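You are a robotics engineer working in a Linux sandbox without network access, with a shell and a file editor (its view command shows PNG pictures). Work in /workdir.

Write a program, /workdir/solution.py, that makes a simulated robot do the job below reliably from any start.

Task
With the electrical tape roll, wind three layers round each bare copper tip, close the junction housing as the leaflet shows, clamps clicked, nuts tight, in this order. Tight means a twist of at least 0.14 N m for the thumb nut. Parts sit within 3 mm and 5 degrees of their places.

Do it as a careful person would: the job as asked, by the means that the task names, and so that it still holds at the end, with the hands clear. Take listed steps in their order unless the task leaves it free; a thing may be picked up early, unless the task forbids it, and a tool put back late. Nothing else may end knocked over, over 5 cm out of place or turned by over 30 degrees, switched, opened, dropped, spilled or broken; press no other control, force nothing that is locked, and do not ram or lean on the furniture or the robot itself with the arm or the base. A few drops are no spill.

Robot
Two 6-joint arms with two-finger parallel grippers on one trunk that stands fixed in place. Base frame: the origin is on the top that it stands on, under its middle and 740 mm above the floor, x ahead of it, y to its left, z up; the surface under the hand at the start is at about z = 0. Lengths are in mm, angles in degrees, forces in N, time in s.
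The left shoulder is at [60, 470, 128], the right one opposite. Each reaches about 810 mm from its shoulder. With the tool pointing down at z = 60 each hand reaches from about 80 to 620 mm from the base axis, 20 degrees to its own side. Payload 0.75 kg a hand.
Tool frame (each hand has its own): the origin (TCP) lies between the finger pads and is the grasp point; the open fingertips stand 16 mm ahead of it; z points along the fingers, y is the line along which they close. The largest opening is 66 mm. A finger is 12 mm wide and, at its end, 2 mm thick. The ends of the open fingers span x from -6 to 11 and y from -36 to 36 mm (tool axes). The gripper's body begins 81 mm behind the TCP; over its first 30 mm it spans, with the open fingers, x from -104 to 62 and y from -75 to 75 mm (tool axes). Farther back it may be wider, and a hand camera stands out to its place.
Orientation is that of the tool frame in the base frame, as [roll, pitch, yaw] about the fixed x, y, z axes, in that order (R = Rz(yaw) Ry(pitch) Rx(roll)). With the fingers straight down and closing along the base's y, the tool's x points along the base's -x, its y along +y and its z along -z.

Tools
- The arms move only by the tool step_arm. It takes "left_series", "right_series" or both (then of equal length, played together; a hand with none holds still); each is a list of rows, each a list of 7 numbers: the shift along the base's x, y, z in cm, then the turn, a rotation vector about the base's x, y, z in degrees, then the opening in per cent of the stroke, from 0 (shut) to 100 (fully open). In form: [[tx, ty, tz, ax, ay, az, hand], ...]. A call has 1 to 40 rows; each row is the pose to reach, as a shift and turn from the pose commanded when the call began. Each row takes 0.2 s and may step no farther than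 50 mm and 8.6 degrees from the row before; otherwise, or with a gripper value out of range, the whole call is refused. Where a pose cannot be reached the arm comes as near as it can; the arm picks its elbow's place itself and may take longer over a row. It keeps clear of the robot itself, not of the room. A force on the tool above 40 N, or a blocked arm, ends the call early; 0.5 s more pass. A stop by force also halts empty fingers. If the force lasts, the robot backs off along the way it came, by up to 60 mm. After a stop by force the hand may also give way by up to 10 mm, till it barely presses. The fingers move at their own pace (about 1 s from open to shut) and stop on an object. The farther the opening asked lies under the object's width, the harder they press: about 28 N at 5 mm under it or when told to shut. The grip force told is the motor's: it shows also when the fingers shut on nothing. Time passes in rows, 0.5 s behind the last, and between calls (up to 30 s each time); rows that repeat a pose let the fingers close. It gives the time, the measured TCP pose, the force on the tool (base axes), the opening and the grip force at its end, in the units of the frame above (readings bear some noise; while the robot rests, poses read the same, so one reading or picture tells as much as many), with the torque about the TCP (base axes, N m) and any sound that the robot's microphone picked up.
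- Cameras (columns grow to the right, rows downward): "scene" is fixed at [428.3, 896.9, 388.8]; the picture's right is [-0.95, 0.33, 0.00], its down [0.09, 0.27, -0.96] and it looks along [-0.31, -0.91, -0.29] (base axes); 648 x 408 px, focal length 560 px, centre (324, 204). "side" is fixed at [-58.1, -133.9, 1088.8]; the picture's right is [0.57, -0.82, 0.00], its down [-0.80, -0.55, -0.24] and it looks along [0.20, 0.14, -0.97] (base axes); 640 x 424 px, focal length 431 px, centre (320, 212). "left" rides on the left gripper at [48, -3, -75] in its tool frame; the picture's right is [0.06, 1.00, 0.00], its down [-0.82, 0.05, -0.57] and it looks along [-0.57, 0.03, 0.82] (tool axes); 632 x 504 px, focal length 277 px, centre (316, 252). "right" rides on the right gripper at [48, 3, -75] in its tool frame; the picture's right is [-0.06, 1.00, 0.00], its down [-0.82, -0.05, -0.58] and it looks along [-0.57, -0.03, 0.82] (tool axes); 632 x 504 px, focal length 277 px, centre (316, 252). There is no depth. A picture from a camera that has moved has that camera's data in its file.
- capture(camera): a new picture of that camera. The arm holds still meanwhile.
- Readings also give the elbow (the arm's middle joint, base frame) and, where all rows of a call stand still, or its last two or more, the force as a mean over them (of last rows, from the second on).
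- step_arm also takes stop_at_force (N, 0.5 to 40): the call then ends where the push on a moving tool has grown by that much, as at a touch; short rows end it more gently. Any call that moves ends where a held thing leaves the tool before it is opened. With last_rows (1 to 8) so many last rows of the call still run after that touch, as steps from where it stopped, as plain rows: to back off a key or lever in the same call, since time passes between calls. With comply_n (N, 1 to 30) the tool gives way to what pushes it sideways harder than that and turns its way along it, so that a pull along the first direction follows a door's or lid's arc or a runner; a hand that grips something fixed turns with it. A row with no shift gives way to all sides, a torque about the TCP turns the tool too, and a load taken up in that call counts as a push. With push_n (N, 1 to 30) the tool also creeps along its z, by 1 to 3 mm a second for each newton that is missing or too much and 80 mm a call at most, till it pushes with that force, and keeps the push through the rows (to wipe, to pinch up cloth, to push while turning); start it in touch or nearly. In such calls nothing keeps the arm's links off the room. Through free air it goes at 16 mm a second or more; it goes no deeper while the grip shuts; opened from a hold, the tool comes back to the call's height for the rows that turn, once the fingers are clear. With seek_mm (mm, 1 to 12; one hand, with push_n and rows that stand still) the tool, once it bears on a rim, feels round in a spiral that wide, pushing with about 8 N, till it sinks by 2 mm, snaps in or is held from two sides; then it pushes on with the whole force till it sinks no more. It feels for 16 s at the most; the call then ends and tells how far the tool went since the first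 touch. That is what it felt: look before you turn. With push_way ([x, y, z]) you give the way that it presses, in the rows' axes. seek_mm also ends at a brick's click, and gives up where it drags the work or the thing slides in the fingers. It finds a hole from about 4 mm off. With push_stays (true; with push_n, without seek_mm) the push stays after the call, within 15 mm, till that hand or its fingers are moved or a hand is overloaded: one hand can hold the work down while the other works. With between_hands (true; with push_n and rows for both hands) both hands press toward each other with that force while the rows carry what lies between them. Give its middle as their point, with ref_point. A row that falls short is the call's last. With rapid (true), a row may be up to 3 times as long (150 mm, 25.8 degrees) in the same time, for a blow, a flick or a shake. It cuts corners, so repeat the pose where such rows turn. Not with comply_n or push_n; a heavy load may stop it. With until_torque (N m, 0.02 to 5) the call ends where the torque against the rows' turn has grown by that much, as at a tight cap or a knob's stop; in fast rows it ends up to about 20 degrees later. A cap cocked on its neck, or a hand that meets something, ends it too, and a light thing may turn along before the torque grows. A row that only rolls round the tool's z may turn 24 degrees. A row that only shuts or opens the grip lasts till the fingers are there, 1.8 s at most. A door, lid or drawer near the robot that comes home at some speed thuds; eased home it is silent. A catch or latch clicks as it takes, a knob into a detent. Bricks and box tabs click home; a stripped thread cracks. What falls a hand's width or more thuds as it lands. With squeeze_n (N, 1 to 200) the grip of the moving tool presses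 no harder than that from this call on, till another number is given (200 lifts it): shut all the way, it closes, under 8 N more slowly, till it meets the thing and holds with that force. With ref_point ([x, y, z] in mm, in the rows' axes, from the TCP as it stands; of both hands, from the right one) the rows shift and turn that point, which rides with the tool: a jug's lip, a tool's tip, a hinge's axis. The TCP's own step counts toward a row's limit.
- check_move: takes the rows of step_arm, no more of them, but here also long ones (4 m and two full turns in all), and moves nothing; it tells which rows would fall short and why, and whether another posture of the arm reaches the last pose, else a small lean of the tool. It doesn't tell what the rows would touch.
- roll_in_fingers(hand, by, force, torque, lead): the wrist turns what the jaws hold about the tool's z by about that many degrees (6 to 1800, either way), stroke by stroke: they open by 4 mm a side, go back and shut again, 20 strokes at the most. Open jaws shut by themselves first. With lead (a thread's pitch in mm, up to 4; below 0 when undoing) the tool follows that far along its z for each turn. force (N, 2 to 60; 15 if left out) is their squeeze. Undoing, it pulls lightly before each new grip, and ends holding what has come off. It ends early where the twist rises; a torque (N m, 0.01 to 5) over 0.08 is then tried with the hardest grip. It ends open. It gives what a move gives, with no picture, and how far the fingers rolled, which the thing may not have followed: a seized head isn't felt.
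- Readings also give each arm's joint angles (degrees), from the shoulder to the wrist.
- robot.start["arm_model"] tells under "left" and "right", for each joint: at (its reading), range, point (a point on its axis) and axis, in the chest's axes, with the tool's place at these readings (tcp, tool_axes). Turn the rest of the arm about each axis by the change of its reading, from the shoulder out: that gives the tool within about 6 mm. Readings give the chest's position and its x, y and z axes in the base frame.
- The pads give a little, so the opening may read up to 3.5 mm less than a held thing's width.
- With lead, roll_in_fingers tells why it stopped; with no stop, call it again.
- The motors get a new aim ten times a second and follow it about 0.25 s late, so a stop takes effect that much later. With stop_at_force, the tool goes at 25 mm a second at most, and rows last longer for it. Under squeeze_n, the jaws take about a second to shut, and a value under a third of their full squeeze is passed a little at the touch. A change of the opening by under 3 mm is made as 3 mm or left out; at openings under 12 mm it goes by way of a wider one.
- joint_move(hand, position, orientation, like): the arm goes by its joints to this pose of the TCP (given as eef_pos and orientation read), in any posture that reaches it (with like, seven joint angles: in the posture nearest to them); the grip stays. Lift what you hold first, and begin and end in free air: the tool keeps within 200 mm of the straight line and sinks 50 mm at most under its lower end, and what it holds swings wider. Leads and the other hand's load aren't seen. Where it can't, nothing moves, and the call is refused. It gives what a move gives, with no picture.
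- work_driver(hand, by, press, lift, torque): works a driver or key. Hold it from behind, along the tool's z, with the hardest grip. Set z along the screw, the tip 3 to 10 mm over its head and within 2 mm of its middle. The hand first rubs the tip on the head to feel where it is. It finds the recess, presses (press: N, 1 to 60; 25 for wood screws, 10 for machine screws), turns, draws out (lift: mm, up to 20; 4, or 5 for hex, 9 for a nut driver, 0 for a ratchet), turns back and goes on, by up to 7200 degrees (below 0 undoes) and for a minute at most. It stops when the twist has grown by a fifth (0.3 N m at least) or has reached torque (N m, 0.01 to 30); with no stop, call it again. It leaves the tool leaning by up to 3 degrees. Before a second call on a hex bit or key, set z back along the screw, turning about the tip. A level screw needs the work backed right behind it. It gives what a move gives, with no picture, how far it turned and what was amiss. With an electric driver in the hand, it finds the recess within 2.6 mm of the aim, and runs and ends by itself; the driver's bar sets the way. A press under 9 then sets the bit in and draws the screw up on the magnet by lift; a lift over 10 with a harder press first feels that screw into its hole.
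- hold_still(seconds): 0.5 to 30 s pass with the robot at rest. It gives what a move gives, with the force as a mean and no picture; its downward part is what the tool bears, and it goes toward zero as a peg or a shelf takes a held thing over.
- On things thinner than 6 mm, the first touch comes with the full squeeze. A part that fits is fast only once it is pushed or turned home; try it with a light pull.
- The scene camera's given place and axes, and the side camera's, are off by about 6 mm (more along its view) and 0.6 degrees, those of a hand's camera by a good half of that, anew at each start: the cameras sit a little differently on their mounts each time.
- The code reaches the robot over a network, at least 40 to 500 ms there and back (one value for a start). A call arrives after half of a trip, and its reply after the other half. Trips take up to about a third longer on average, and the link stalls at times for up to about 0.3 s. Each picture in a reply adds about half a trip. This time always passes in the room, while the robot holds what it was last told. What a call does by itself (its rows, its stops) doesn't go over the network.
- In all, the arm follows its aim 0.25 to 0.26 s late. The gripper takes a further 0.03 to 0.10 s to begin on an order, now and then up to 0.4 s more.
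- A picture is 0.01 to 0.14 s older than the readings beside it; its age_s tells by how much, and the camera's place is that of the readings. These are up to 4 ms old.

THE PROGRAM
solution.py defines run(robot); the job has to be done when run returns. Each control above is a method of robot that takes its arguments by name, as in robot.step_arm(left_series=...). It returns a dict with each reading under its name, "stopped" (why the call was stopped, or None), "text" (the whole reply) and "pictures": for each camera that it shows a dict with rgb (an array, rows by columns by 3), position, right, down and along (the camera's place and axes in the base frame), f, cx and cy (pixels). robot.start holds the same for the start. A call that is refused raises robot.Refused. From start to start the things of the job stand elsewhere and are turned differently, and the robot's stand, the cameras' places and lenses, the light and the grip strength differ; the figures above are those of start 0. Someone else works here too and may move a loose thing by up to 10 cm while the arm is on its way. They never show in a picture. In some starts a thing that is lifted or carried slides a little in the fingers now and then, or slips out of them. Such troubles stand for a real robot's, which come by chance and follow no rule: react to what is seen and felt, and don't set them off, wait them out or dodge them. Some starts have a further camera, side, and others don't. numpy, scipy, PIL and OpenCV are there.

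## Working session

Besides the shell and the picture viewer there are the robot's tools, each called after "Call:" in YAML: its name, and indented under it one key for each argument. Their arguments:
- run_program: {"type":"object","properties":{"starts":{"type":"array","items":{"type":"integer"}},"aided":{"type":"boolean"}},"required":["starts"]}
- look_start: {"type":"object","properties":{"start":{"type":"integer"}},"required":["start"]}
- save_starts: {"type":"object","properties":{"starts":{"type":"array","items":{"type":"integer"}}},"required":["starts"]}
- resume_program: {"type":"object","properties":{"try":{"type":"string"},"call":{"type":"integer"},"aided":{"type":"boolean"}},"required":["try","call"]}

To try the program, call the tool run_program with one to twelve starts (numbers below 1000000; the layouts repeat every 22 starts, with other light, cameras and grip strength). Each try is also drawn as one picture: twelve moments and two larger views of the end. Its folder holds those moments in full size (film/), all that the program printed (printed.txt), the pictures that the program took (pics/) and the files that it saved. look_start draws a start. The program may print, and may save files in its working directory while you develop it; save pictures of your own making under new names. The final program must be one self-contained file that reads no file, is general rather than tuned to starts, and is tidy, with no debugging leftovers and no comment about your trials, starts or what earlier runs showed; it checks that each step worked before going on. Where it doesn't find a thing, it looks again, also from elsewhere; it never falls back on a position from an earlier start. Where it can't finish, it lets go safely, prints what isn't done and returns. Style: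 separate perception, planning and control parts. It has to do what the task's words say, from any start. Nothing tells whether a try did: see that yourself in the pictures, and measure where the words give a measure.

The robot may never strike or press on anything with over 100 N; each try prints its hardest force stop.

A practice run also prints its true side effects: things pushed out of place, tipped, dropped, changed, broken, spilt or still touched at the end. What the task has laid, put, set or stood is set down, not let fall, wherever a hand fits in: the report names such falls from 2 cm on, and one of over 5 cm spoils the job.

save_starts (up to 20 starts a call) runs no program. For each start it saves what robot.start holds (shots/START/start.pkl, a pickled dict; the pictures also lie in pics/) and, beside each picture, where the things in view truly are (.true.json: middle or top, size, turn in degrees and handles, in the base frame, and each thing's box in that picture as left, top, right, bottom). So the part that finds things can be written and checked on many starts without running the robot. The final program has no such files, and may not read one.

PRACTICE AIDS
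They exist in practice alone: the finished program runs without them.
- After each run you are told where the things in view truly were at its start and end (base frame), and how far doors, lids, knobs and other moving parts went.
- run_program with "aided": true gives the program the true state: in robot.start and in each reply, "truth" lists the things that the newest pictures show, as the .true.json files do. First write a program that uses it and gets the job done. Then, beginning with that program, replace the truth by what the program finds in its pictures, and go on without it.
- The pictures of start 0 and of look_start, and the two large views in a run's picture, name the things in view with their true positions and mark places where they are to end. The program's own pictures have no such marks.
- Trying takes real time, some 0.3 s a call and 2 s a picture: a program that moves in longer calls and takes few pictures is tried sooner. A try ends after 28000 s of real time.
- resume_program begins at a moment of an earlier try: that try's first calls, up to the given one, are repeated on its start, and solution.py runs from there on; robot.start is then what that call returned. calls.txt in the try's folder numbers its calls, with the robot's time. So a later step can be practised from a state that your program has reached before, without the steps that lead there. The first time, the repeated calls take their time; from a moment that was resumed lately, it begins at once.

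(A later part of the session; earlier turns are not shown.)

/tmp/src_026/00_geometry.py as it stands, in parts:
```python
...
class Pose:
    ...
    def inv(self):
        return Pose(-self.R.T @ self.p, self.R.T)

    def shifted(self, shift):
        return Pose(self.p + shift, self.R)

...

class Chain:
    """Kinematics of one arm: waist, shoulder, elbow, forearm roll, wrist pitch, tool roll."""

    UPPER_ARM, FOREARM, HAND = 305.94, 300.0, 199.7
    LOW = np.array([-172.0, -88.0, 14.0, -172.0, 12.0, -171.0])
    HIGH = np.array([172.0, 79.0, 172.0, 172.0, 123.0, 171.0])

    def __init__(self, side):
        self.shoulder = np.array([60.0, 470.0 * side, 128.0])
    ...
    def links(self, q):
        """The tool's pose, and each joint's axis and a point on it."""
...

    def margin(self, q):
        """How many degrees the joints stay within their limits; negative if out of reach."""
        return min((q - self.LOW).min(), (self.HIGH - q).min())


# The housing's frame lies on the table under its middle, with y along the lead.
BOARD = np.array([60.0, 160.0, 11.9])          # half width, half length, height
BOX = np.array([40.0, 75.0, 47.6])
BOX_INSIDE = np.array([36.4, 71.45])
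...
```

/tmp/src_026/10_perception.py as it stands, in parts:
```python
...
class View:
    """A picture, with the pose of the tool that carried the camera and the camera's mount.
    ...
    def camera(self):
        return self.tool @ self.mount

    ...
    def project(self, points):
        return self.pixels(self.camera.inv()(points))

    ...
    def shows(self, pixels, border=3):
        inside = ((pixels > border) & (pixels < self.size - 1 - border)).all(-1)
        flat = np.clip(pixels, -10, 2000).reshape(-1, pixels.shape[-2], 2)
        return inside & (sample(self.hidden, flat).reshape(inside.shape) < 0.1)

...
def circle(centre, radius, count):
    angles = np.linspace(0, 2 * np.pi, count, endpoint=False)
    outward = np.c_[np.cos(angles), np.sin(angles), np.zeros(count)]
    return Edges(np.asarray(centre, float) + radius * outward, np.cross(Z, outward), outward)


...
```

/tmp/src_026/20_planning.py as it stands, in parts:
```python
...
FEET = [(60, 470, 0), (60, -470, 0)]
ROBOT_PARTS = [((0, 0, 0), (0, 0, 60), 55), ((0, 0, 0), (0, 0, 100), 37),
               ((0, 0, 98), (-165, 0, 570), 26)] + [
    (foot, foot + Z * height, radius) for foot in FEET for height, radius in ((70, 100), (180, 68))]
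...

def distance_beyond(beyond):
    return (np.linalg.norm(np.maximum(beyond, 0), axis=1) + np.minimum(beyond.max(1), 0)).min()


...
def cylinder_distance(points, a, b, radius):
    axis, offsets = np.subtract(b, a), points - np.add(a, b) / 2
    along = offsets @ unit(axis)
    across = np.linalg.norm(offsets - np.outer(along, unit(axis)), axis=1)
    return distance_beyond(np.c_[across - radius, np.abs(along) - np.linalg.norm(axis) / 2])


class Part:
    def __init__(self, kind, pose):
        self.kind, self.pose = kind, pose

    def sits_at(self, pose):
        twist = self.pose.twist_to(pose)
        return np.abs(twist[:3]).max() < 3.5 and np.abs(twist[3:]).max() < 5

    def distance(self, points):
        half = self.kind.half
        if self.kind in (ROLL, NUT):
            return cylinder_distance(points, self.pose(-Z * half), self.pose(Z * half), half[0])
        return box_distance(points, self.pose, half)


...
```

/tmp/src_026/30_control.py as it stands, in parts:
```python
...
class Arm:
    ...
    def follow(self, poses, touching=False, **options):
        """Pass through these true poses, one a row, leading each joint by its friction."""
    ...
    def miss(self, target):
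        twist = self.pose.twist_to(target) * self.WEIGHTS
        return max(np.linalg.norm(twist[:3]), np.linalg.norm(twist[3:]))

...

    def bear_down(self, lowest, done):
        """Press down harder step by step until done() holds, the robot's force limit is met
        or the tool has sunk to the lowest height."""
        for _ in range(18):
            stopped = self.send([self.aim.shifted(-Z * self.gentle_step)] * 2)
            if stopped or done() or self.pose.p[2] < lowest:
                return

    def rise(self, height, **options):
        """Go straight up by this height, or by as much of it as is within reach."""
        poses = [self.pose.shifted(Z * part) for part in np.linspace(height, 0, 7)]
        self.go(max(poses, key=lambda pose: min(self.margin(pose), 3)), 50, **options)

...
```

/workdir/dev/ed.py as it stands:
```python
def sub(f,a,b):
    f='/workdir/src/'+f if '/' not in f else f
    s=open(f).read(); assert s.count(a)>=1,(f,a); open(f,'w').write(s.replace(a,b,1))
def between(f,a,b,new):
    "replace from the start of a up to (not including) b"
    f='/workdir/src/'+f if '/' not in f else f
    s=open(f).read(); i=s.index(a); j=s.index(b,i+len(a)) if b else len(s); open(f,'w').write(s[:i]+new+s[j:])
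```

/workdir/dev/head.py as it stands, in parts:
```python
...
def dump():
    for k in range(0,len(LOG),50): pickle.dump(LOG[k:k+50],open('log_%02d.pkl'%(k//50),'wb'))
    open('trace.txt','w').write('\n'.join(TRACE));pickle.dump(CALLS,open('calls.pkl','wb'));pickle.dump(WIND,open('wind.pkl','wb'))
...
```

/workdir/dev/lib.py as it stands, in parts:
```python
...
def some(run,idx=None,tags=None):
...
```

```bash
cd /workdir && cat src/90_job.py; cat dev/head.py; cat dev/core.py
```

```text
# ======================================================================================
# The job
# ======================================================================================

class Job:
    """The steps of the job. Each one checks its result, and can be begun anew after a trouble."""

    ATTEMPTS = 4
    LAYERS, OVERLAP = 3, 0.5        # turns of tape
    TAPE_OVERHANG = 2.0             # by which the tape is wider than the copper, on each side
    TEAR_OFF = (90.0, 140.0)        # the lifts that tear the tape
    STROKE_START, STROKE = -155.0, 315.0        # of the last joint, when it turns a nut
    TIGHT, SURELY_TIGHT = 0.30, 0.42            # N m as read, the joint's friction included

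    def __init__(self, robot):
        self.bench, self.refusal = Workbench(robot), robot.Refused
        self.begun_nuts = {}        # for each end, the arm that went to its stud and the nut's pose

    @property
    def scene(self):
        return self.bench.scene

    def steps(self):
        ends = {1: "left", -1: "right"}
        return ([("finding the housing and the parts", self.bench.get_bearings)]
                + [(f"taping the {ends[side]} tip", partial(self.tape, side)) for side in ends]
                + [("putting the roll back", self.put_roll_back)]
                + [(f"bending the {ends[side]} joint", partial(self.bend, side)) for side in ends]
                + [(f"the {ends[side]} clamp", partial(self.clamp, side)) for side in ends]
                + [("the cover", self.cover)]
                + [(f"the {ends[side]} nut", partial(self.nut, side)) for side in ends])

    def attempt(self, name, step):
        """Do a step; after a trouble free the hands, look again and begin it anew."""
        for again in range(self.ATTEMPTS):
            try:
                if again and self.bench.has_bearings:
                    self.bench.free_hands()
                    self.bench.look_again()
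                step()
                return True
            except (Trouble, self.refusal) as trouble:
                print(f"Trouble with {name}: {trouble}")
        return False

    # ---- Tape

    def holder(self):
        return next((arm for arm in self.bench.arms if arm.held), None)

    def tape(self, side):
        arm = self.holder()
        errand = taping_errand(self.scene, (1, -1))
        if not arm:
            arm, _ = self.bench.fetch(errand)
        _, level = best_pose(self.scene, arm, arm.held.part, arm.held.grasp, errand.goals,
                             errand.shifts)
        tip = Pose(copper(self.scene, side), level.R)
        start = touching_side(arm, arm.placing(tip), tip.p)
        for _ in range(2):
            self.stick_on(arm, tip, start)
            arm.tether = tip.p
            try:
                covered = self.wind(arm, self.scene.end(side), tip, start)
            finally:
                arm.tether = None
                for rise in self.TEAR_OFF if arm.held else ():
                    arm.go(lifted(arm, arm.pose, rise), 70, touching=True)
            if covered:
                return
        raise Trouble("the tape does not cover the copper")

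    def stick_on(self, arm, tip, start):
        """Press the roll's rim on the copper."""
        outward = heading(start)
        self.bench.travel(arm, arm.placing(tip.shifted(ORBIT * outward + Z * 40)), within=3)
        self.bench.look_at_held(arm)
        self.bench.align(arm, tip.shifted((ROLL.half[0] + 12) * outward), 0.8)
        arm.go(arm.placing(tip.shifted((ROLL.half[0] - 1) * outward)), 12, touching=True)

    def wind(self, arm, end, tip, start):
        """Circle the tip until both ends of the copper have had their layers.
        Returns whether the tape is seen to cover it."""
        def swing(angles):
            stopped = arm.follow([arm.placing(tip.shifted(ORBIT * heading(a))) for a in angles])
            if stopped:
                raise Trouble(f"the roll was held up: {stopped}")

        for _ in range(3):
            swing([start] * 2)
        layers = np.zeros(2)
        for angle in range(15, 360 * (self.LAYERS + 2), 15):
            swing(start - angle + np.array([10, 5, 0]))
            too_high = arm.carried.p[2] - tip.p[2]
            layers += (np.array([too_high, -too_high]) < self.TAPE_OVERHANG) * 15 / 360
            if layers.min() >= self.LAYERS + self.OVERLAP:
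                return True
            if angle % 90 == 0:
                view = self.bench.look_at_held(arm)
                if angle == 720 and bare_copper(view, end):
                    return False
        return layers.min() >= self.LAYERS

    def put_roll_back(self):
        bench, arm, home = self.bench, self.holder(), self.bench.homes[ROLL]
        if arm and not bench.set_down_at_one_of(arm, [home]):
            if not bench.set_down_at_one_of(arm, alike(ROLL, home)):
                bench.put_aside(arm)
        roll = bench.loose(ROLL)[0]
        if np.linalg.norm(roll.pose.p - home.p) > 15:
            bench.set_down(*bench.fetch(Errand(ROLL, alike(ROLL, home))))

    # ---- Joints, clamps and cover

    def bend(self, side):
        """Push a joint over into the box, with the hand of its own side."""
        bench, end = self.bench, self.scene.end(side)
        arm = next(arm for arm in bench.arms if arm.side == side)
        poses = [pusher(end, side, angle) for angle in np.linspace(-14, 103, 32)]
        arm.grip(arm.STROKE)
        bench.travel(arm, poses[0].shifted(Z * 60))
        bench.sight_housing(arm)
        arm.grip(0)
        arm.move(poses[0], 50, within=1.5)
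        bench.sight_housing(arm)
        arm.move(poses[0], 50, within=1.5)
        arm.follow(poses[1:], touching=True)
        arm.rise(60)
        arm.grip(arm.STROKE)
        if (joint_angle(bench.sight_housing(arm), end) or 0) < 78:
            raise Trouble("the joint does not lie flat")
        self.scene.upright.discard(side)

    def put_on(self, kind, seat, pins):
        """Fetch a part, slip it over its pins and leave it there."""
        bench = self.bench
        arm, seat = bench.fetch(Errand(kind, alike(kind, seat)))
        part = arm.held.part
        bench.slip_on(arm, seat, pins)
        bench.let_go(arm)
        bench.count_as_fitted(part, seat)
        bench.confirm(arm, part)
        return part

    def clamp(self, side):
        seat = self.scene.end(side) @ Pose((0, PIN_Y, BOARD[2] + CLAMP.half[2]))
        part = self.bench.part_at(CLAMP, seat) or self.put_on(CLAMP, seat, PIN_TOP - BOARD[2])
        for _ in range(2):
            if not self.bench.clicked():
                self.bench.press_on(part)
        if not self.bench.clicked():
            raise Trouble("the clamp does not click")
        self.bench.sounds.clear()

    def cover(self):
        bench, seat = self.bench, self.scene.housing @ Pose(Z * (BOX[2] + COVER.half[2]))
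        if bench.part_at(COVER, seat):
            return
        # The cover hides the housing, so the empty hand takes its bearings there beforehand.
        plan = plan_carry(self.scene, bench.arms, bench.loose(COVER)[0],
                          Errand(COVER, alike(COVER, seat)))
        if plan.direct and plan.rating > 0:
            plan.arm.grip(plan.arm.STROKE)
            bench.travel(plan.arm, (plan.goal @ plan.grasp.tool).shifted(Z * 14), within=2)
            bench.sight_housing(plan.arm)
        self.put_on(COVER, seat, STUD_TOP - BOX[2])

    # ---- Nuts

    def nut(self, side):
        bench = self.bench
        part = side in self.begun_nuts and self.nut_on_stud(*self.begun_nuts[side])
        if not part:
            top = self.scene.end(side) @ Pose((0, STUD_Y, STUD_TOP + NUT.half[2]))
            arm, top = bench.fetch(Errand(NUT, alike(NUT, top), GRASPS[NUT][:1]))
            part = arm.held.part
            self.begun_nuts[side] = arm, min((top @ turn for turn in turns(5)), key=lambda pose: abs(
                arm.chain.joints(arm.placing(pose))[5] - self.STROKE_START))
            self.start_thread(*self.begun_nuts[side])
        arm, top = self.begun_nuts[side]
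        arm.held = None
        bench.count_as_fitted(part, top.shifted(-Z * 2))
        self.run_down(arm, part, top)
        bench.let_go(arm, 40)
        part.pose = top.shifted(-Z * THREAD_LENGTH)
        bench.confirm(arm, part)

    def nut_on_stud(self, arm, top):
        """The nut that an earlier attempt has left on this stud, or None."""
        part = Part(NUT, top.shifted(-Z * THREAD_LENGTH / 2))
        arm.grip(45)
        self.bench.travel(arm, (top @ GRASPS[NUT][0].tool).shifted(Z * 22), within=2)
        self.bench.sight_housing(arm)
        self.scene.forget(part)
        return part if self.bench.measure_fitted(arm, part) else None

    def start_thread(self, arm, top):
        """Turn the held nut onto its stud until it stands a light pull."""
        self.bench.travel(arm, arm.placing(top.shifted(Z * 35)), within=2)
        self.bench.look_at_held(arm)
        for aside in (0, 1.5, -1.5):
            self.bench.lower_onto(arm, top.shifted(aside * arm.pose.R[:, 0]), 3)
            arm.roll(self.STROKE, 60)
            before = arm.pose
            arm.go(before.shifted(Z * 8), 20, touching=True)
            if arm.pose.p[2] < before.p[2] + 5:
                arm.go(before, 20, touching=True)
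                return
            arm.go(before.shifted(Z * 20), 30)
            arm.roll(-self.STROKE, 110)
        raise Trouble("the nut does not take the thread")

    def regrip(self, arm, part, pad, squeeze):
        """Open, turn back to other flats and take the nut where it is seen, at this x of the pads."""
        def round_nut(x):
            return grasp_at(part.pose.p, (x, 0, 10.5), pointing_down(arm.pose.yaw + 180))

        arm.grip(33)
        if arm.miss(round_nut(0.5)) > 2.5:
            arm.move(round_nut(0.5), 20, within=1.5)
        arm.roll(-NUT.FLATS * ((arm.q[5] - self.STROKE_START + 5) // NUT.FLATS), 100)
        seen = self.bench.measure_fitted(arm, part) or part.pose
        part.pose = part.pose.shifted((seen.p - part.pose.p) * (1, 1, 0.5))
        arm.move(round_nut(pad), 20, within=1.2)
        arm.grip(0, squeeze_n=squeeze)

    @staticmethod
    def turn_nut(arm, angle, speed, **options):
        stopped = arm.roll(angle, speed, **options)
        if arm.gap < 1.5 * NUT.half[0]:
            raise Trouble("the fingers have lost the nut")
        return stopped

    def run_down(self, arm, part, top):
        """Turn the nut stroke by stroke with a light grip, and tighten it where it stops."""
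        seat = top.p[2] - THREAD_LENGTH
        for stroke in range(12):
            self.regrip(arm, part, 2, 17)
            before = arm.q[5]
            stopped = self.turn_nut(arm, self.STROKE_START + self.STROKE - before, 75,
                                    until_torque=0.06)
            sunk = THREAD_PITCH * (arm.q[5] - before) / 360
            part.pose = part.pose.shifted(-Z * min(sunk, part.pose.p[2] - seat))
            overdue = stroke * THREAD_PITCH * self.STROKE / 360 > THREAD_LENGTH - 1
            if (stopped or overdue) and self.tighten(arm, part):
                return
        raise Trouble("the nut does not come down")

    def tighten(self, arm, part):
        """Turn the nut on in small steps with the hardest grip, until the twist is high or the
        nut's corners force the jaws open. Returns whether that came about."""
        self.regrip(arm, part, 3.5, 200)
        narrowest, hardest = arm.gap, 0.0
        for step in range(40):
            self.turn_nut(arm, 3, 15)
            twist = -arm.moment @ arm.reading.R[:, 2]
            narrowest, hardest = min(narrowest, arm.gap), max(hardest, twist)
            forced_open = arm.gap > narrowest + 0.45
            if hardest > (self.TIGHT if forced_open else self.SURELY_TIGHT):
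                return True
            if step > 20 and twist < self.TIGHT / 2:
                break
        return False


def run(robot):
    job = Job(robot)
    steps = job.steps()
    for done, (name, step) in enumerate(steps):
        if not job.attempt(name, step):
            print("Not done:", ", ".join(name for name, _ in steps[done:]))
            break
    else:
        print("All steps are done.")
    job.attempt("drawing the hands back", job.bench.free_hands)


# ---- development harness
import pickle, time, traceback, sys, resource
np.set_printoptions(suppress=True, linewidth=170, precision=1)
TRUTH=[None];LOG=[];TRACE=[];B=[None];CALLS=[];JOB=[None];AIDED=[False]
def note(*a): TRACE.append(' '.join(str(x) for x in a))
def caller(skip=('look','play','send','follow','go','move','sight_housing','wrapped','route','<genexpr>')):
    f=sys._getframe(2);o=[]
    while f and len(o)<2:
        if f.f_code.co_name not in skip: o.append(f.f_code.co_name)
        f=f.f_back
    return '<'.join(o)
_look=Arm.look
def look(self,tag=''):
    v=_look(self);H=B[0].scene.housing if B[0] and B[0].scene else Pose()
    v.entry=dict(hand=self.name,tag=tag or sys._getframe(1).f_code.co_name,by=caller(),rgb=cv2.imencode('.png',v.rgb)[1].tobytes(),f=v.f,cx=v.centre[0]+.5,cy=v.centre[1]+.5,tool=(v.tool.p,v.tool.R),mount=(v.mount.p,v.mount.R),table=np.median(self.table_colours,axis=0),gap=v.gap,q=self.q.copy(),parts=[],housing=None,H=(H.p,H.R))
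    v.entry['truth']=TRUTH[0];v.entry['held']=self.held and (self.held.part.kind.name,(self.held.as_taken.p,self.held.as_taken.R))
    LOG.append(v.entry);note('#%d'%(len(LOG)-1),self.name[0],v.entry['by'],self.pose.p,'t',self.reply['clock']);return v
Arm.look=look
_update=Arm.update
def update(self,v):
    v=_update(self,v)
    if hasattr(v,'entry'): v.entry.update(tool=(v.tool.p,v.tool.R),mount=(v.mount.p,v.mount.R))
    return v
Arm.update=update
_take=Arm.take_readings
def take(self,reply):
    _take(self,reply)
    known=('head pan','clock','left_','right_','left joints','right joints','chest','stops so far')
    extra=[l for l in reply['text'].split('\n') if l.strip() and not l.startswith(known)] if 'pictures' not in reply or not reply['pictures'] else []
    CALLS.append((self.name,reply['clock'],self.q.copy(),self.force,self.moment,self.gap))
    if extra: note('  >>',reply['clock'],self.name[0],' | '.join(extra)[:330])
Arm.take_readings=take
_play=Arm.play
def play(self,twists,**o):
    try: return _play(self,twists,**o)
    finally: note('  .',self.reply['clock'],self.name[0],caller(),len(twists),self.pose.p,'F',self.force,'g',self.gap,o or '')
Arm.play=play
_fp=fit_part
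def fit_part(view,kind,guess,spread,on_table=True):
    p,f=_fp(view,kind,guess,spread,on_table)
    if sys._getframe(1).f_code.co_name!='detect_parts':
        note('   fit',kind.name,'' if on_table else 'off',f.x,'%.2f'%f.support,f.count)
        c=view.camera.inv()@p;view.entry['parts'].append((kind.name,c.p,c.R,(guess.p,guess.R),spread,on_table))
    return p,f
_fh=fit_tool_to_housing
def fit_tool_to_housing(view,housing,spread,covered=False):
    f=_fh(view,housing,spread,covered);note('   housing',np.array2string(f.x,precision=2),'%.2f'%f.support,f.count)
    c=(view.tool.moved(f.x)@view.mount).inv()@housing;view.entry['housing']=(c.p,c.R,f.support,f.count,f.information,spread,covered);return f
_pc=plan_carry
def plan_carry(scene,arms,part,errand):
    t=time.time();p=_pc(scene,arms,part,errand)
    note('plan',part.kind.name,part.pose.p,'->',round(float(p.rating),1),p.arm.name,'direct' if p.direct else 'stop',p.goal and p.goal.p,p.grasp.width,p.start and (p.start@p.grasp.tool).R[:,2],p.goal and (p.goal@p.grasp.tool).R[:,2],'%.1fs'%(time.time()-t))
    return p
def traced(name,fmt=lambda r:r):
    f=globals()[name]
    def wrapped(*a,**k):
        r=f(*a,**k);note('   ',name,fmt(r));return r
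    globals()[name]=wrapped
traced('bare_copper');traced('joint_angle')
_stock=Workbench.take_stock
def take_stock(self,views):
    _stock(self,views);note('STOCK H',self.scene.housing.p,round(self.scene.housing.yaw,1),[(p.kind.name,p.pose.p,p.pose.R[2].round()) for p in self.scene.loose])
Workbench.take_stock=take_stock
WIND=[]
_follow=Arm.follow
def follow(self,poses,touching=False,**o):
    q0=self.q;st=self.friction.state.copy();r=_follow(self,poses,touching,**o)
    if self.tether is not None:
        d=self.carried.p-self.tether;e=self.pose.p-poses[-1].p
        note('   orbit %.0f r %.1f z %.1f'%(bearing(d),np.hypot(*d[:2]),d[2]),'e',e)
        WIND.append(dict(q0=q0,q=self.q,want=self.errors.joints_for(poses[-1]),aim=self.chain.joints(self.aim),sag=self.sag(self.q),lev=self.levers(self.q),d=d,state=st,t=self.reply['clock']))
    return r
Arm.follow=follow
def things(r):
    t=r['truth']; return t if isinstance(t,list) else t['things']
def thing(r,name): return [t for t in things(r) if name in t['name']]
def tr(name,cam='scene'):
    return AIDED[0] and [(t['centre'],t.get('tilt'),t.get('yaw')) for t in thing(B[0].arms[0].robot.capture(camera=cam),name)]
def say(a,tag): note(tag,a.pose.p,'F',a.force,'M',np.array2string(a.moment,precision=2),'gap',a.gap)
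def clock(): return max(a.reply['clock'] for a in B[0].arms)
def dump():
    for k in range(0,len(LOG),50): pickle.dump(LOG[k:k+50],open('log_%02d.pkl'%(k//50),'wb'))
    open('trace.txt','w').write('\n'.join(TRACE));pickle.dump(CALLS,open('calls.pkl','wb'));pickle.dump(WIND,open('wind.pkl','wb'))
_steps=Job.steps
def steps(self):
    JOB[0]=self;B[0]=self.bench
    def wrap_step(k,name,step):
        def wrapped():
            note('STEP',name,clock(),time.strftime('%H:%M:%S'),resource.getrusage(0).ru_maxrss//1024,'MB')
            if k and not any(a.held for a in B[0].arms): checkpoint(str(k))
            try: step()
            except Exception as e: note('TROUBLE',name,repr(e),clock());raise
            finally: open('trace.txt','w').write('\n'.join(TRACE))
        return wrapped
    return [(n,wrap_step(k,n,s)) for k,(n,s) in enumerate(_steps(self)) if k in WANT]
Job.steps=steps
WANT=range(99)
_run=run
class Spy:
    def __init__(s,r): s.r=r
    def __getattr__(s,k): return getattr(s.r,k)
    def capture(s,camera):
        r=s.r.capture(camera=camera)
        if AIDED[0]: TRUTH[0]=things(r)
        return r
def run(robot):
    AIDED[0]='truth' in robot.start
    try: _run(Spy(robot))
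    except Exception: print(traceback.format_exc()[-900:])
    finally: dump()
class _P(pickle.Pickler):
    def persistent_id(self,o):
        if B[0] and o is B[0].arms[0].robot: return 'robot'
        if isinstance(o,(type,Kind)) :
            for k,v in globals().items():
                if v is o and (not isinstance(o,type) or o.__module__==__name__): return k
def checkpoint(name):
    for a in B[0].arms: a.reply={k:v for k,v in a.reply.items() if k!='pictures'}
    _P(open('cp_%s.pkl'%name,'wb')).dump(JOB[0].__dict__)
def restore(robot,path):
    class U(pickle.Unpickler):
        def persistent_load(self,k): return robot if k=='robot' else globals()[k]
    state=U(open(path,'rb')).load()
    for a in state['bench'].arms: a.take_readings(robot.start)
    return state
exec(open('dev/lib.py').read())
import time
def core_score(view,level):
    red,known=top_view(view,np.log(view.colour[...,0]+12),level+17,TABLE_GRID)
    ridge=np.minimum(cv2.morphologyEx(red,cv2.MORPH_TOPHAT,np.ones((3,3),np.uint8))/0.2,1)*known
    radius=np.hypot(*np.meshgrid(*[np.arange(-13,14)*TABLE_CELL]*2))
    core,bare=abs(radius-18.1)<1,abs(abs(radius-18.1)-4.2)<1.2
    return cv2.filter2D(ridge.astype(np.float32),-1,core/core.sum()-bare/bare.sum())
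for run in sys.argv[1:]:
    out=[];worst=0
    for v in some(run,tags=('sweep','track')):
        T=[t for t in v.d['truth'] if 'roll' in t['name']]
        c=np.array(T[0]['centre']) if T else np.array([9e3,0,0])
        for level in (0,14):
            s=core_score(v,level);near=np.hypot(TABLE_GRID[0]-c[0],TABLE_GRID[1]-c[1])<45
            close=np.hypot(TABLE_GRID[0]-v.camera.p[0],TABLE_GRID[1]-v.camera.p[1])<400
            worst=max(worst,s[~near&close].max())
            d=np.linalg.norm(c-v.camera.p)
            if T and (c[2]>15)==(level>0) and d<450 and v.shows(v.project(circle(c,24,12).points)[None]).all(): out.append('%d%s:%.2f'%(d,'B' if level else '',s[near].max()))
        if len(out)>9: break
    print(run,'false %.2f'%worst,*out)
```

```bash
cd /workdir && ls; ls runs 2>/dev/null | tail -5; cat dev/lib.py dev/ed.py dev/plans.py dev/rep.sh build.sh; cat dev/x14.py dev/x15.py dev/x0.py; df -h /workdir | tail -1
```

```text
__pycache__
build.sh
dev
pics
runs
shots
solution.py
src
start0
tools.py
029_start117
029_start118
029_start119
029_start120
029_start80
import sys,glob,types; sys.path.insert(0,'/workdir')
from tools import *
import numpy as np
np.set_printoptions(suppress=True,linewidth=170,precision=2)
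for f in sorted(glob.glob('/workdir/src/[0-8]*.py')): exec(compile(open(f).read(),f,'exec'))
def rpose(rd,h): return Pose(rd[h+'_eef_pos'],Rotation.from_euler('xyz',rd[h+'_orientation'],degrees=True).as_matrix())
def campose(p):
    u,_,v=np.linalg.svd(np.column_stack([p['right'],p['down'],p['along']]));return Pose(p['position'],u@v)
def draw(view,pose,edges,z=1,col=(0,255,255),im=None,box=None):
    im=cv2.resize(view.rgb,None,fx=z,fy=z,interpolation=cv2.INTER_CUBIC) if im is None else im
    at=pose(edges.points if hasattr(edges,'points') else edges)
    for u in view.pixels(at)[at[:,2]>5]:
        if np.abs(u).max()<3000: cv2.circle(im,(int(((u[0]+.5)*z-.5)*16),int(((u[1]+.5)*z-.5)*16)),12,col,-1,cv2.LINE_AA,4)
    return im
def views(run):
    o=[]
    D=pickle.load(open(glob.glob(f'/workdir/runs/{run}*/log.pkl')[0],'rb'))
    T={h:np.median([table_colour(d) for d in D if d['hand']==h][:30] or [np.ones(3)],axis=0) for h in('left','right')}
    for d in D:
        v=View(d,d.get('table',T[d['hand']]),Pose(*d['tool']),Pose(*d['mount']),d['gap'],d['q']);v.hide_fingers();v.tag=d['tag'];v.hand=d['hand'];v.q=d['q'];v.d=d;o.append(v)
    return o
def some(run,idx=None,tags=None):
    D=[d for f in sorted(glob.glob(glob.glob(f'/workdir/runs/{run}*')[0]+'/log*.pkl')) for d in pickle.load(open(f,'rb'))]
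    def dec(d):
        if isinstance(d['rgb'],bytes): d['rgb']=cv2.imdecode(np.frombuffer(d['rgb'],np.uint8),1)
        return d
    if 'table' not in D[0]: T={h:np.median([table_colour(d) for d in D if d['hand']==h][:30] or [np.ones(3)],axis=0) for h in('left','right')}
    for i,d in enumerate(D):
        if (idx is None or i in idx) and (tags is None or d['tag'] in tags):
            d=dec(dict(d));v=View(d,d['table'] if 'table' in d else T[d['hand']],Pose(*d['tool']),Pose(*d['mount']),d['gap'],d['q']);v.hide_fingers();v.d=d;v.i=i;v.tag=d['tag'];v.hand=d['hand'];yield v
def sub(f,a,b):
    f='/workdir/src/'+f if '/' not in f else f
    s=open(f).read(); assert s.count(a)>=1,(f,a); open(f,'w').write(s.replace(a,b,1))
def between(f,a,b,new):
    "replace from the start of a up to (not including) b"
    f='/workdir/src/'+f if '/' not in f else f
    s=open(f).read(); i=s.index(a); j=s.index(b,i+len(a)) if b else len(s); open(f,'w').write(s[:i]+new+s[j:])
exec(open('/workdir/dev/lib.py').read())
import os,time
OFF=float(os.environ.get('OFF',0))
class FA:
    STROKE=66.1;barred=[]
    def __init__(s,n,side): s.name,s.side,s.chain=n,side,Chain(side);s.errors=s
    def joints_for(s,t,rounds=1): return s.chain.joints(t.shifted(OFF*s.side*Y))
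    def margin(s,t): return s.chain.margin(s.chain.joints(t))
arms=[FA('L',1),FA('R',-1)]
def layout(s,flip=1):
    T={}
    for c in('scene','side','left','right'):
        if os.path.exists(f'/workdir/shots/{s}/pics/000_{c}.true.json'):
            for t in truth(s,c): T[(t['name'],tuple(t.get('centre',())))]=t
    h=[t for t in T.values() if t['name']=='junction housing'][0]
    sc=Scene(lying(*h['centre'][:2]))
    for t in T.values():
        k={'lead clamp':CLAMP,'thumb nut':NUT,'junction cover':COVER,'electrical tape roll':ROLL}.get(t['name'])
        if k: sc.loose.append(Part(k,k.resting(*t['centre'][:2],t['yaw']+90,rot(X*90*flip) if k is CLAMP else np.eye(3))))
    g=TABLE_GRID;sc.table.to_tall=(385-g[0]).astype(np.float32)
    return sc
def show(p): return '%s%.0f/w%d,t%.0f>%.0f'%(p.arm.name,p.rating,p.grasp.width,*[np.degrees(np.arccos(-(x@p.grasp.tool).R[2,2]*.9999)) for x in(p.start,p.goal)]) if p.goal and p.start else 'NONE'
def fetch(sc,er):
    o=''
    for k in range(4):
        L=[p for p in sc.loose if p.kind is er.kind]
        part,pl=max(((p,plan_carry(sc,arms,p,er)) for p in L),key=lambda e:e[1].rating+DETOUR*e[1].direct)
        if pl.direct: return part,pl,o+show(pl)
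        part.pose=pl.goal;o+=show(pl)+'@%d,%d+'%tuple(pl.goal.p[:2])
    return part,pl,o+'LOOP'
if __name__=='__main__':
  for s in map(int,sys.argv[1:]):
    t0=time.time();sc=layout(s,1 if s%2 else -1);o=[]
    _,pl,t=fetch(sc,taping_errand(sc,(1,-1)));o.append(t+' y%.0f'%pl.goal.yaw)
    sc.upright=set()
    for kind,seat in[(CLAMP,sc.end(d)@Pose((0,PIN_Y,21.9))) for d in(1,-1)]+[(COVER,sc.housing@Pose(Z*57.6))]+[(NUT,sc.end(d)@Pose((0,STUD_Y,58.9))) for d in(1,-1)]:
        part,pl,t=fetch(sc,Errand(kind,alike(kind,seat),GRASPS[NUT][:1] if kind is NUT else None));o.append(t);sc.loose.remove(part);part.pose=seat;sc.fitted.append(part)
    print(s,' | '.join(o),'%.0fs'%(time.time()-t0),flush=True)
#!/bin/bash
for d in /workdir/runs/$1*; do echo "== $(basename $d)"; grep "TROUBLE\|>>\|TIGHTEN\|bare_copper True" $d/trace.txt | grep -v "torque grew\|heard: snap$" | sed 's/ (the readings are.*//; s/\[(\[.*//' | cut -c1-190; echo "looks again: $(grep -c STOCK $d/trace.txt) picks: $(grep -c 'look_at_held<pick' $d/trace.txt) presses: $(grep -c "slip_on.*push_n" $d/trace.txt)"; done
#!/bin/bash
cd /workdir
if [ -z "$1" ]; then cat src/*.py > solution.py; else cat src/*.py dev/head.py "$@" > solution.py; fi
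python -m py_compile solution.py
WANT=(0,4,5,6,7)
def drop(job,kind,where):
    b=job.bench
    part=[p for p in b.scene.loose if p.kind is kind]
    if not part: return
    part=part[0]
    plan=plan_carry(b.scene,b.arms,part,Errand(kind,alike(kind,part.pose),GRASPS[kind][:1]))
    if plan.rating<-2 or not b.pick(part,plan): b.scene.forget(part);return
    arm=plan.arm
    goal=Pose(b.scene.housing(where),pointing_down(RNG.uniform(-40,40)));goal=lifted(arm,goal,0)
    b.travel(arm,goal)
    arm.held=None;arm.grip(arm.gap+4);b.scene.forget(part);arm.grip(66);arm.rise(60)
    b.travel(arm,b.survey_pose(arm,110+arm.side*b.scene.housing.p[1]));arm.look('after')
    print('DROP',kind.name,np.round(where),[(np.round(np.subtract(t['centre'],b.scene.housing.p)).tolist(),t.get('tilt')) for t in TRUTH[0] if kind.name.split()[-1] in t['name']])
def _run(robot):
    global RNG
    RNG=np.random.default_rng(int(abs(robot.start['left_ft_force'][0]*1000+robot.start['right_ft_force'][1]*100+robot.start['left_eef_pos'][0]*10)))
    job=Job(robot);job.steps();b=job.bench;b.get_bearings();U=RNG.uniform
    tip=JOINT_PIVOT*(1,1,0)*RNG.choice([1,-1])
    for kind,where in ((ROLL,tip+47*heading(U(0,360))+Z*U(125,330)),(CLAMP,(U(-50,50),U(-130,130),U(125,140))),(NUT,(U(-60,60),RNG.choice([1,-1])*U(85,130),U(100,130))),(CLAMP,(U(-70,30),U(90,150),U(90,110)))):
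        try: drop(job,kind,np.array(where))
        except Trouble as t: print(t);job.attempt('free',b.free_hands)
    b.look_again()
    for arm in b.arms:
        for y in (-110,0,110):
            goal=Pose(b.scene.housing((10,y,150)),pointing_down(0,10))
            if arm.margin(goal)>3: b.travel(arm,goal);b.sight_housing(arm)
    b.park()
_tighten=Job.tighten
def tighten(self,arm,part):
    q=len(CALLS);r=_tighten(self,arm,part)
    note('TIGHTEN',r,'z',part.pose.p[2].round(1),[(round(float(c[4][2]),2),c[5]) for c in CALLS[q:]][-9:]);return r
Job.tighten=tighten
/dev/vda        252G   12G   70G  15% /
```

```bash
cd /workdir && cat dev/fake.py
```

```text
"dry run of solution.py against a kinematic stand-in; catches plain errors only"
import sys,os,inspect;sys.path.insert(0,'/workdir')
from tools import load,truth
import numpy as np
S=int(sys.argv[1]);FAIL=set(sys.argv[2:]);os.makedirs('/tmp/fk',exist_ok=True);os.chdir('/tmp/fk')
exec(compile(open(os.environ.get('SOL','/workdir/solution.py')).read(),'solution.py','exec'))
src=open('/workdir/dev/plans.py').read();exec(src[src.index('def layout'):src.index('def show')])
class R:
    class Refused(Exception): pass
    def __init__(s):
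        s.start=load(S);s.start.pop('truth',None);s.r={k:v for k,v in s.start.items() if k!='pictures'};s.aim={};s.n=0;s.turned=0
    def put(s,h):
        ch=Chain(1 if h=='left' else -1);q=ch.joints(s.aim[h]);p=ch.pose(q+Arm.SAG*ch.gravity(q))
        if stack('start_thread') and not stack('lower_onto') and not stack('travel') and 'thread' not in FAIL: p.p[2]=min(p.p[2],78)
        s.r[h+'_eef_pos']=p.p;s.r[h+'_orientation']=Rotation.from_matrix(p.R).as_euler('xyz',degrees=True)
    def out(s,text='',stopped=None): s.n+=1;return dict(s.r,text=text,stopped=stopped,pictures={})
    def joint_move(s,hand,position,orientation,like):
        s.aim[hand]=Pose(position,Rotation.from_euler('xyz',orientation,degrees=True).as_matrix());s.put(hand);return s.out()
    def capture(s,camera): return dict(pictures=s.start['pictures'])
    def step_arm(s,**o):
        h='left' if 'left_series' in o else 'right';rows=np.array(o[h+'_series']);assert 1<=len(rows)<=40
        d=np.diff(np.vstack([np.zeros(7),rows]),axis=0)
        assert np.linalg.norm(d[:,:3],axis=1).max()<=5,d
        Rr=Rotation.from_rotvec(np.vstack([np.zeros(3),rows[:,3:6]]),degrees=True);assert np.degrees((Rr[1:]*Rr[:-1].inv()).magnitude()).max()<=(24 if stack('roll') else 8.6),d[:3]
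        s.aim[h]=s.aim[h].moved(rows[-1,:6]*(10,10,10,1,1,1));s.put(h);s.r['clock']+=.2*len(rows)+.6
        g=rows[-1,6]*.661;k=h+'_finger_gap'
        if g<1:
            f=stack('pick')
            g=f.f_locals['grasp'].width-1.5 if f else 20 if stack('regrip') else s.r[k] if s.r[k]<50 and not stack('bend') and not stack('press_on') else 0
        for w in list(FAIL):
            if w!='thread' and stack(w) and 10<g<50 and not stack('grip') and rows[-1,6]<1: FAIL.discard(w);g=0
        s.r[k]=g;s.r[h+'_moment']=[0,0,.5*bool(stack('tighten'))]
        return s.out('heard: snap' if stack('bear_down') else '', 'torque' if 'until_torque' in o else None)
def stack(n):
    f=sys._getframe()
    while f:
        if f.f_code.co_name==n: return f
        f=f.f_back
def gb(s):
    for a in s.arms: a.anchor();s.route(a,s.park_pose(a))
    s.scene=layout(S,int(os.environ.get('FLIP',1)));s.has_bearings=True
Workbench.get_bearings=gb
Workbench.take_stock=lambda s,v:None
Arm.sight_housing=lambda *a:True
def fit_part(view,kind,guess,spread,on_table=True):
    return guess.shifted(-Z*bool(stack('regrip'))),Fit(np.zeros(6),None,.9,100)
outline_contrast=lambda*a:1
bare_copper=lambda*a:False
joint_angle=lambda*a:90
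r=R();run(r);print('calls',r.n,'clock',r.r['clock'])
```

```bash
cd /workdir && grep -n "bear_down\|>>" runs/028_start111/trace.txt | sed -n 1,60p | cut -c1-170; ls shots | head -50 | tr '\n' ' '
```

```text
1026:  . 803.5 l bear_down<press_on 2 [172.3 109.3  50.6] F [-1.4  0.9  5.5] g 0.0 
1027:  . 804.7 l bear_down<press_on 2 [172.4 109.2  50.4] F [-1.6  2.4 15.1] g 0.0 
1028:  >> 805.9 l heard: snap
1029:  . 805.9 l bear_down<press_on 2 [172.4 109.6  49.7] F [-3.9  5.8 19.7] g 0.0 
1170:  . 948.9 r bear_down<press_on 2 [ 173.5 -106.4   53.5] F [ 0.2 -1.9  0.9] g 0.0 
1171:  . 950.1 r bear_down<press_on 2 [ 174.2 -104.2   52.6] F [ 0.9 -0.6  2.9] g 0.0 
1172:  . 951.2 r bear_down<press_on 2 [ 174.7 -103.1   50.9] F [ 0.4 -0.9  6. ] g 0.0 
1173:  . 952.4 r bear_down<press_on 2 [ 174.8 -102.5   50.8] F [ 0.9  1.  12. ] g 0.0 
1174:  . 953.6 r bear_down<press_on 2 [ 174.8 -102.    50.7] F [-0.6 -3.3 20.1] g 0.0 
1175:  . 954.8 r bear_down<press_on 2 [ 174.7 -101.9   50.7] F [-2.1 -4.9 26.4] g 0.0 
1176:  . 956.0 r bear_down<press_on 2 [ 174.7 -101.9   50.7] F [-2.7 -9.6 32.7] g 0.0 
1177:  >> 957.2 r stopped in row 2 (right hand): the force on the tool passed its limit at 43 N (the readings are from after the stop); the commanded pose is now the meas
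1178:  . 958.2 r bear_down<press_on 2 [ 174.6 -102.3   51.2] F [-0.8 -1.9  0. ] g 0.0 
1189:  . 971.3 r bear_down<press_on 2 [ 174.  -105.8   51. ] F [ 1.3 -0.4  9. ] g 0.0 
1190:  . 972.5 r bear_down<press_on 2 [ 174.1 -105.6   50.9] F [ 0.   0.  15.2] g 0.0 
1191:  . 973.7 r bear_down<press_on 2 [ 174.1 -105.4   50.8] F [-0.3 -2.8 20.8] g 0.0 
1192:  >> 974.9 r heard: snap
1193:  . 974.9 r bear_down<press_on 2 [ 173.8 -105.3   49.7] F [-1.4 -7.2 24.1] g 0.0 
1475:  >> 1251.0 r stopped in row 17 (right hand): the torque grew by the amount asked; the commanded pose is now the measured one
1609:  >> 1429.9 r stopped in row 17 (right hand): the torque grew by the amount asked; the commanded pose is now the measured one
0 1 10 11 12 13 14 15 16 17 18 19 2 20 21 3 4 5 6 7 8 9 
```

```bash
cd /workdir && (time python dev/plans.py 0 1 2 3 4 5 6 7 8 9 10 > /tmp/pl_a0.txt &  python dev/plans.py 11 12 13 14 15 16 17 18 19 20 21 > /tmp/pl_a1.txt; wait); cat /tmp/pl_a0.txt /tmp/pl_a1.txt
```

```text
0 R7/w49,t15>15 y45 | L7/w40,t1>1@300,240+L7/w40,t40>50 | L7/w40,t1>1@300,-40+R7/w40,t50>40@200,-220+R11/w40,t1>1 | L11/w30,t1>1 | R10/w22,t1>1 | R10/w22,t1>1 42s
1 R7/w49,t15>15 y45 | L7/w40,t1>1@300,160+L7/w40,t40>50 | L7/w20,t28>28@300,160+L7/w40,t40>50@300,80+R10/w40,t20>20 | L11/w30,t1>1 | R10/w22,t1>1 | R10/w22,t1>1 42s
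2 R9/w49,t1>1 y45 | L8/w40,t50>40@100,200+L11/w40,t1>1 | L8/w40,t50>40@120,120+R9/w40,t20>20 | L10/w30,t15>15 | R10/w22,t1>1 | R10/w22,t1>1 30s
3 R9/w49,t1>1 y45 | L7/w40,t40>50@320,160+L11/w40,t1>1 | R5/w40,t40>50 | L10/w30,t15>15 | R10/w22,t1>1 | R7/w22,t1>1 22s
4 R9/w49,t1>1 y45 | L8/w40,t50>40@300,140+L11/w40,t1>1 | L7/w20,t28>28@300,140+R7/w40,t40>50 | L11/w30,t1>1 | R10/w22,t1>1 | L7/w22,t12>12@300,-20+R10/w22,t1>1 51s
5 R9/w49,t1>1 y45 | L7/w40,t1>1@100,200+L8/w40,t50>40@100,200+L11/w40,t1>1 | R7/w40,t20>20@300,-220+R7/w40,t40>50 | L10/w30,t15>15 | R10/w22,t1>1 | R7/w22,t40>40@300,-220+R10/w22,t1>1 65s
6 R9/w49,t1>1 y45 | L8/w40,t50>40@300,-60+R11/w40,t1>1 | L8/w40,t50>40@300,-60+R11/w40,t1>1 | L10/w30,t15>15 | R10/w22,t1>1 | R10/w22,t12>12@300,-60+R10/w22,t1>1 45s
7 R7/w49,t15>15 y45 | L7/w40,t1>1@300,160+L7/w40,t40>50@300,160+L11/w40,t1>1 | L6/w20,t28>28@300,160+L7/w40,t40>50@300,160+L9/w40,t20>20 | L11/w30,t1>1 | R10/w22,t1>1 | L8/w22,t1>1 48s
8 R9/w49,t1>1 y45 | L8/w40,t50>40@300,-60+R11/w40,t1>1 | L7/w40,t20>20@300,100+R7/w40,t40>50 | L10/w30,t15>15 | R10/w22,t1>1 | R10/w22,t1>1 38s
9 R8/w49,t30>30@300,0+L8/w49,t15>15 y-45 | R7/w40,t50>40@160,-220+R9/w40,t20>20 | L6/w40,t40>50@300,160+L9/w40,t20>20 | L9/w30,t15>15 | R10/w22,t1>1 | R9/w22,t1>1 33s
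10 R7/w49,t15>15 y45 | L7/w40,t20>20@300,160+L7/w40,t40>50 | L6/w20,t28>28@300,160+L7/w40,t40>50@160,220+L9/w40,t20>20 | L11/w30,t1>1 | R10/w22,t1>1 | R10/w22,t1>1 43s
11 R7/w49,t15>15 y45 | L7/w40,t1>1@320,220+L7/w40,t40>50@140,220+L11/w40,t1>1 | R7/w40,t1>1@300,-160+R7/w40,t40>50@240,-220+R11/w40,t1>1 | L11/w30,t1>1 | R10/w22,t1>1 | R10/w22,t1>1 49s
12 R9/w49,t1>1 y45 | L7/w40,t1>1@100,160+L8/w40,t50>40@100,160+L11/w40,t1>1 | R6/w40,t50>40 | L10/w30,t15>15 | R10/w22,t1>1 | R10/w22,t12>12@300,-60+R10/w22,t1>1 61s
13 R7/w49,t15>15 y45 | L7/w40,t1>1@320,180+L7/w40,t40>50 | L7/w40,t20>20@300,-100+R7/w40,t50>40@300,-260+R11/w40,t1>1 | L11/w30,t1>1 | R10/w22,t1>1 | L9/w22,t1>1 41s
14 R7/w49,t15>15 y45 | L7/w40,t1>1@300,160+L7/w40,t40>50@240,220+L11/w40,t1>1 | L6/w20,t28>28@300,160+L8/w40,t50>40@300,160+L9/w40,t20>20 | L11/w30,t1>1 | R10/w22,t1>1 | R10/w22,t1>1 47s
15 R7/w49,t1>1 y45 | L7/w40,t1>1@200,120+L8/w40,t50>40@120,120+L11/w40,t1>1 | R7/w40,t1>1@300,-220+R7/w40,t40>50 | L10/w30,t15>15 | R10/w22,t1>1 | R10/w22,t12>12@300,-60+R10/w22,t1>1 66s
16 R7/w49,t15>15 y45 | L7/w40,t40>50 | R7/w40,t20>20@300,-160+R7/w40,t40>50@300,-160+R11/w40,t1>1 | L11/w30,t1>1 | R10/w22,t1>1 | R10/w22,t1>1 29s
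17 R7/w49,t15>15 y45 | L7/w40,t1>1@300,160+L7/w40,t40>50@300,160+L11/w40,t1>1 | L7/w40,t20>20@300,-80+R7/w40,t50>40@300,-160+R11/w40,t1>1 | L11/w30,t1>1 | R10/w22,t1>1 | R10/w22,t1>1 48s
18 R7/w49,t15>15 y45 | L8/w40,t50>40@280,240+L10/w40,t1>1 | R7/w20,t1>1@200,-220+R7/w40,t40>50 | L11/w30,t1>1 | R10/w22,t1>1 | R10/w22,t1>1 30s
19 R7/w49,t15>15 y45 | L8/w40,t50>40@300,160+L11/w40,t1>1 | L7/w40,t20>20@300,-80+R7/w40,t50>40@300,-160+R11/w40,t1>1 | L11/w30,t1>1 | R10/w22,t1>1 | R10/w22,t1>1 38s
20 R9/w49,t1>1 y45 | L7/w40,t1>1@320,180+L7/w40,t40>50@120,120+L11/w40,t1>1 | L7/w40,t1>1@300,100+R7/w40,t40>50 | L10/w30,t15>15 | R10/w22,t1>1 | R8/w22,t40>40@300,-220+R10/w22,t1>1 67s
21 R7/w49,t15>15 y45 | L7/w40,t1>1@300,160+L7/w40,t40>50@300,160+L11/w40,t1>1 | R7/w20,t1>1@300,-160+R7/w40,t40>50 | L10/w30,t1>1 | R10/w22,t1>1 | R10/w22,t1>1 47s
real	7m40.320s
user	7m38.010s
sys	0m0.111s
```

```bash
cd /workdir && nproc && cat > /tmp/e1.py <<'EOF'
exec(open('/workdir/dev/ed.py').read())
# distances move to geometry
s=open('/workdir/src/20_planning.py').read()
i=s.index('def distance_beyond');j=s.index('class Part:')
block=s[i:j]
open('/workdir/src/20_planning.py','w').write(s[:i]+s[j:])
sub('00_geometry.py','class Chain:',block+'''POLE = ((0, 0, 98), (-165, 0, 570))            # the ends of the robot's camera pole


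class Chain:''')
between('00_geometry.py','    def margin(self, q):','\n\n# The housing','''    def margin(self, q):
        """About how many degrees the joints stay within their limits, and keep the forearm off
        the camera pole; negative if the posture cannot be taken."""
        forearm = np.linspace(*self.links(q)[2][2:4], 16)
        return min((q - self.LOW).min(), (self.HIGH - q).min(),
                   cylinder_distance(forearm, *POLE, 80) / 2)
''')
sub('20_planning.py','''ROBOT_PARTS = [((0, 0, 0), (0, 0, 60), 55), ((0, 0, 0), (0, 0, 100), 37),
               ((0, 0, 98), (-165, 0, 570), 26)] + [''','''ROBOT_PARTS = [((0, 0, 0), (0, 0, 60), 55), ((0, 0, 0), (0, 0, 100), 37), (*POLE, 26)] + [''')
between('30_control.py','    def bear_down','    def rise','''    def bear_down(self, target, done):
        """Press down at the target, harder step by step, until done() holds, the robot's force
        limit is met or the tool has slid off."""
        for depth in self.gentle_step * np.arange(1, 19):
            stopped = self.follow([target.shifted(-Z * depth)], touching=True)
            if stopped or done() or self.miss(target) > 5:
                return

''')
EOF
python /tmp/e1.py; grep -n "press_on" runs/027_start114/printed.txt; grep -n "bear_down\|>>" runs/028_start114/trace.txt | cut -c1-150; grep -n "press_on" runs/028_start114/trace.txt | grep -v bear_down | cut -c1-150 | head -40
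```

```text
2
942:  . 643.0 r bear_down<press_on 2 [182.1  67.1  50.3] F [0.1 2.2 3.7] g 0.0 
943:  . 644.0 r bear_down<press_on 2 [182.2  67.3  50.3] F [0.3 1.2 9.1] g 0.0 
944:  . 645.1 r bear_down<press_on 2 [182.2  67.3  50.3] F [ 0.2  2.3 13.6] g 0.0 
945:  . 646.1 r bear_down<press_on 2 [182.2  67.4  50.3] F [-1.3  1.  16.8] g 0.0 
946:  . 647.2 r bear_down<press_on 2 [182.2  68.1  50.4] F [-0.4 -1.4 18.4] g 0.0 
947:  >> 648.4 r heard: snap
948:  . 648.4 r bear_down<press_on 2 [182.2  68.8  49.4] F [-1.3 -3.1 19.9] g 0.0 
1135:  . 811.0 r bear_down<press_on 2 [ 178.3 -157.8   50. ] F [0.  0.4 2.8] g 0.0 
1136:  . 812.1 r bear_down<press_on 2 [ 178.7 -157.6   49.9] F [-1.5 -2.9 12.4] g 0.0 
1137:  . 813.2 r bear_down<press_on 2 [ 178.8 -157.6   49.8] F [-1.2 -4.2 16. ] g 0.0 
1138:  >> 814.2 r heard: snap
1139:  . 814.2 r bear_down<press_on 2 [ 178.4 -157.8   48.9] F [-2.1 -4.6 21.4] g 0.0 
1321:  >> 1033.5 r stopped in row 17 (right hand): the torque grew by the amount asked; the commanded pose is now the measured one
1517:  >> 1260.9 r stopped in row 18 (right hand): the torque grew by the amount asked; the commanded pose is now the measured one
936:  . 636.9 r grip<press_on 3 [182.1  69.6  71.3] F [2.3 8.9 1. ] g 65.5 
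937:  . 637.9 r travel<press_on 2 [181.8  66.7  72.1] F [ 1.9 12.6 -1. ] g 65.5 
940:  . 640.2 r grip<press_on 7 [182.1  66.2  72.2] F [-0.5 -1.7 -1.7] g 0.0 
941:  . 641.9 r press_on<clamp 5 [182.1  67.   54.7] F [1.2 2.2 1.6] g 0.0 
949:  . 650.7 r rise<press_on 8 [182.   69.   90.3] F [-0.8  0.3 -3.2] g 0.0 
950:  . 652.8 r grip<press_on 7 [182.3  70.7  91.3] F [1.1 7.6 1.2] g 65.9 
1129:  . 805.0 r grip<press_on 3 [ 179.2 -156.2   75.5] F [1.  2.8 0.3] g 65.5 
1130:  . 806.0 r travel<press_on 2 [ 178.4 -157.6   72.9] F [-0.4 -4.   0.8] g 65.5 
1133:  . 808.4 r grip<press_on 7 [ 178.4 -157.5   72.9] F [-1.  -0.9 -2. ] g 0.0 
1134:  . 810.0 r press_on<clamp 5 [ 178.4 -157.8   52.4] F [0.4 1.1 2.4] g 0.0 
1140:  . 816.5 r rise<press_on 8 [ 177.7 -156.7   92. ] F [ 0.2  0.3 -2.9] g 0.0 
1141:  . 818.5 r grip<press_on 7 [ 177.6 -157.    92.2] F [ 0.  -1.6 -1.4] g 65.9 
```

```bash
cd /workdir && cat > /tmp/rb.py <<'EOF'
exec(open('dev/lib.py').read())
keep=[]
for run in ('028_start112','029_start110','029_start113','029_start115','029_start117'):
    n=0
    for v in some(run):
        T=[t for t in (v.d['truth'] or []) if 'roll' in t['name']]
        if not T or v.d['held']: continue
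        c=np.array(T[0]['centre'])
        d=np.linalg.norm(c-v.camera.p)
        if 15<c[2]<40 and d<450 and v.shows(v.project(circle(c,24,12).points)[None]).all():
            dd=dict(v.d);dd['run']=run;dd['i']=v.i;dd['c']=c;keep.append(dd);n+=1
    print(run,n,c,T and T[0].get('tilt'))
pickle.dump(keep,open('/tmp/rollbox.pkl','wb'))
tiles=[]
for run in sorted(set(d['run'] for d in keep)):
    D=sorted([d for d in keep if d['run']==run],key=lambda d:np.linalg.norm(d['c']-d['tool'][0]))
    row=[]
    for d in [D[k] for k in np.linspace(0,len(D)-1,6).astype(int)]:
        v=View(d,d['table'],Pose(*d['tool']),Pose(*d['mount']),d['gap'],d['q'])
        u=v.project(d['c']);r=int(55*v.f/v.camera.inv()(d['c'])[2])
        row.append(cv2.resize(cv2.getRectSubPix(v.rgb,(2*r,2*r),tuple(map(float,u))),(230,230),interpolation=cv2.INTER_CUBIC))
    tiles.append(np.hstack(row))
cv2.imwrite('pics/rb.png',np.vstack(tiles)[...,::-1])
EOF
python /tmp/rb.py
```

```text
028_start112 45 [ 183. -118.   25.] 0
029_start110 11 [185.   1.  25.] 0
029_start113 10 [ 186. -105.   25.] 0
029_start115 11 [171. -84.  25.] 180
029_start117 12 [172.   6.  25.] 180
```

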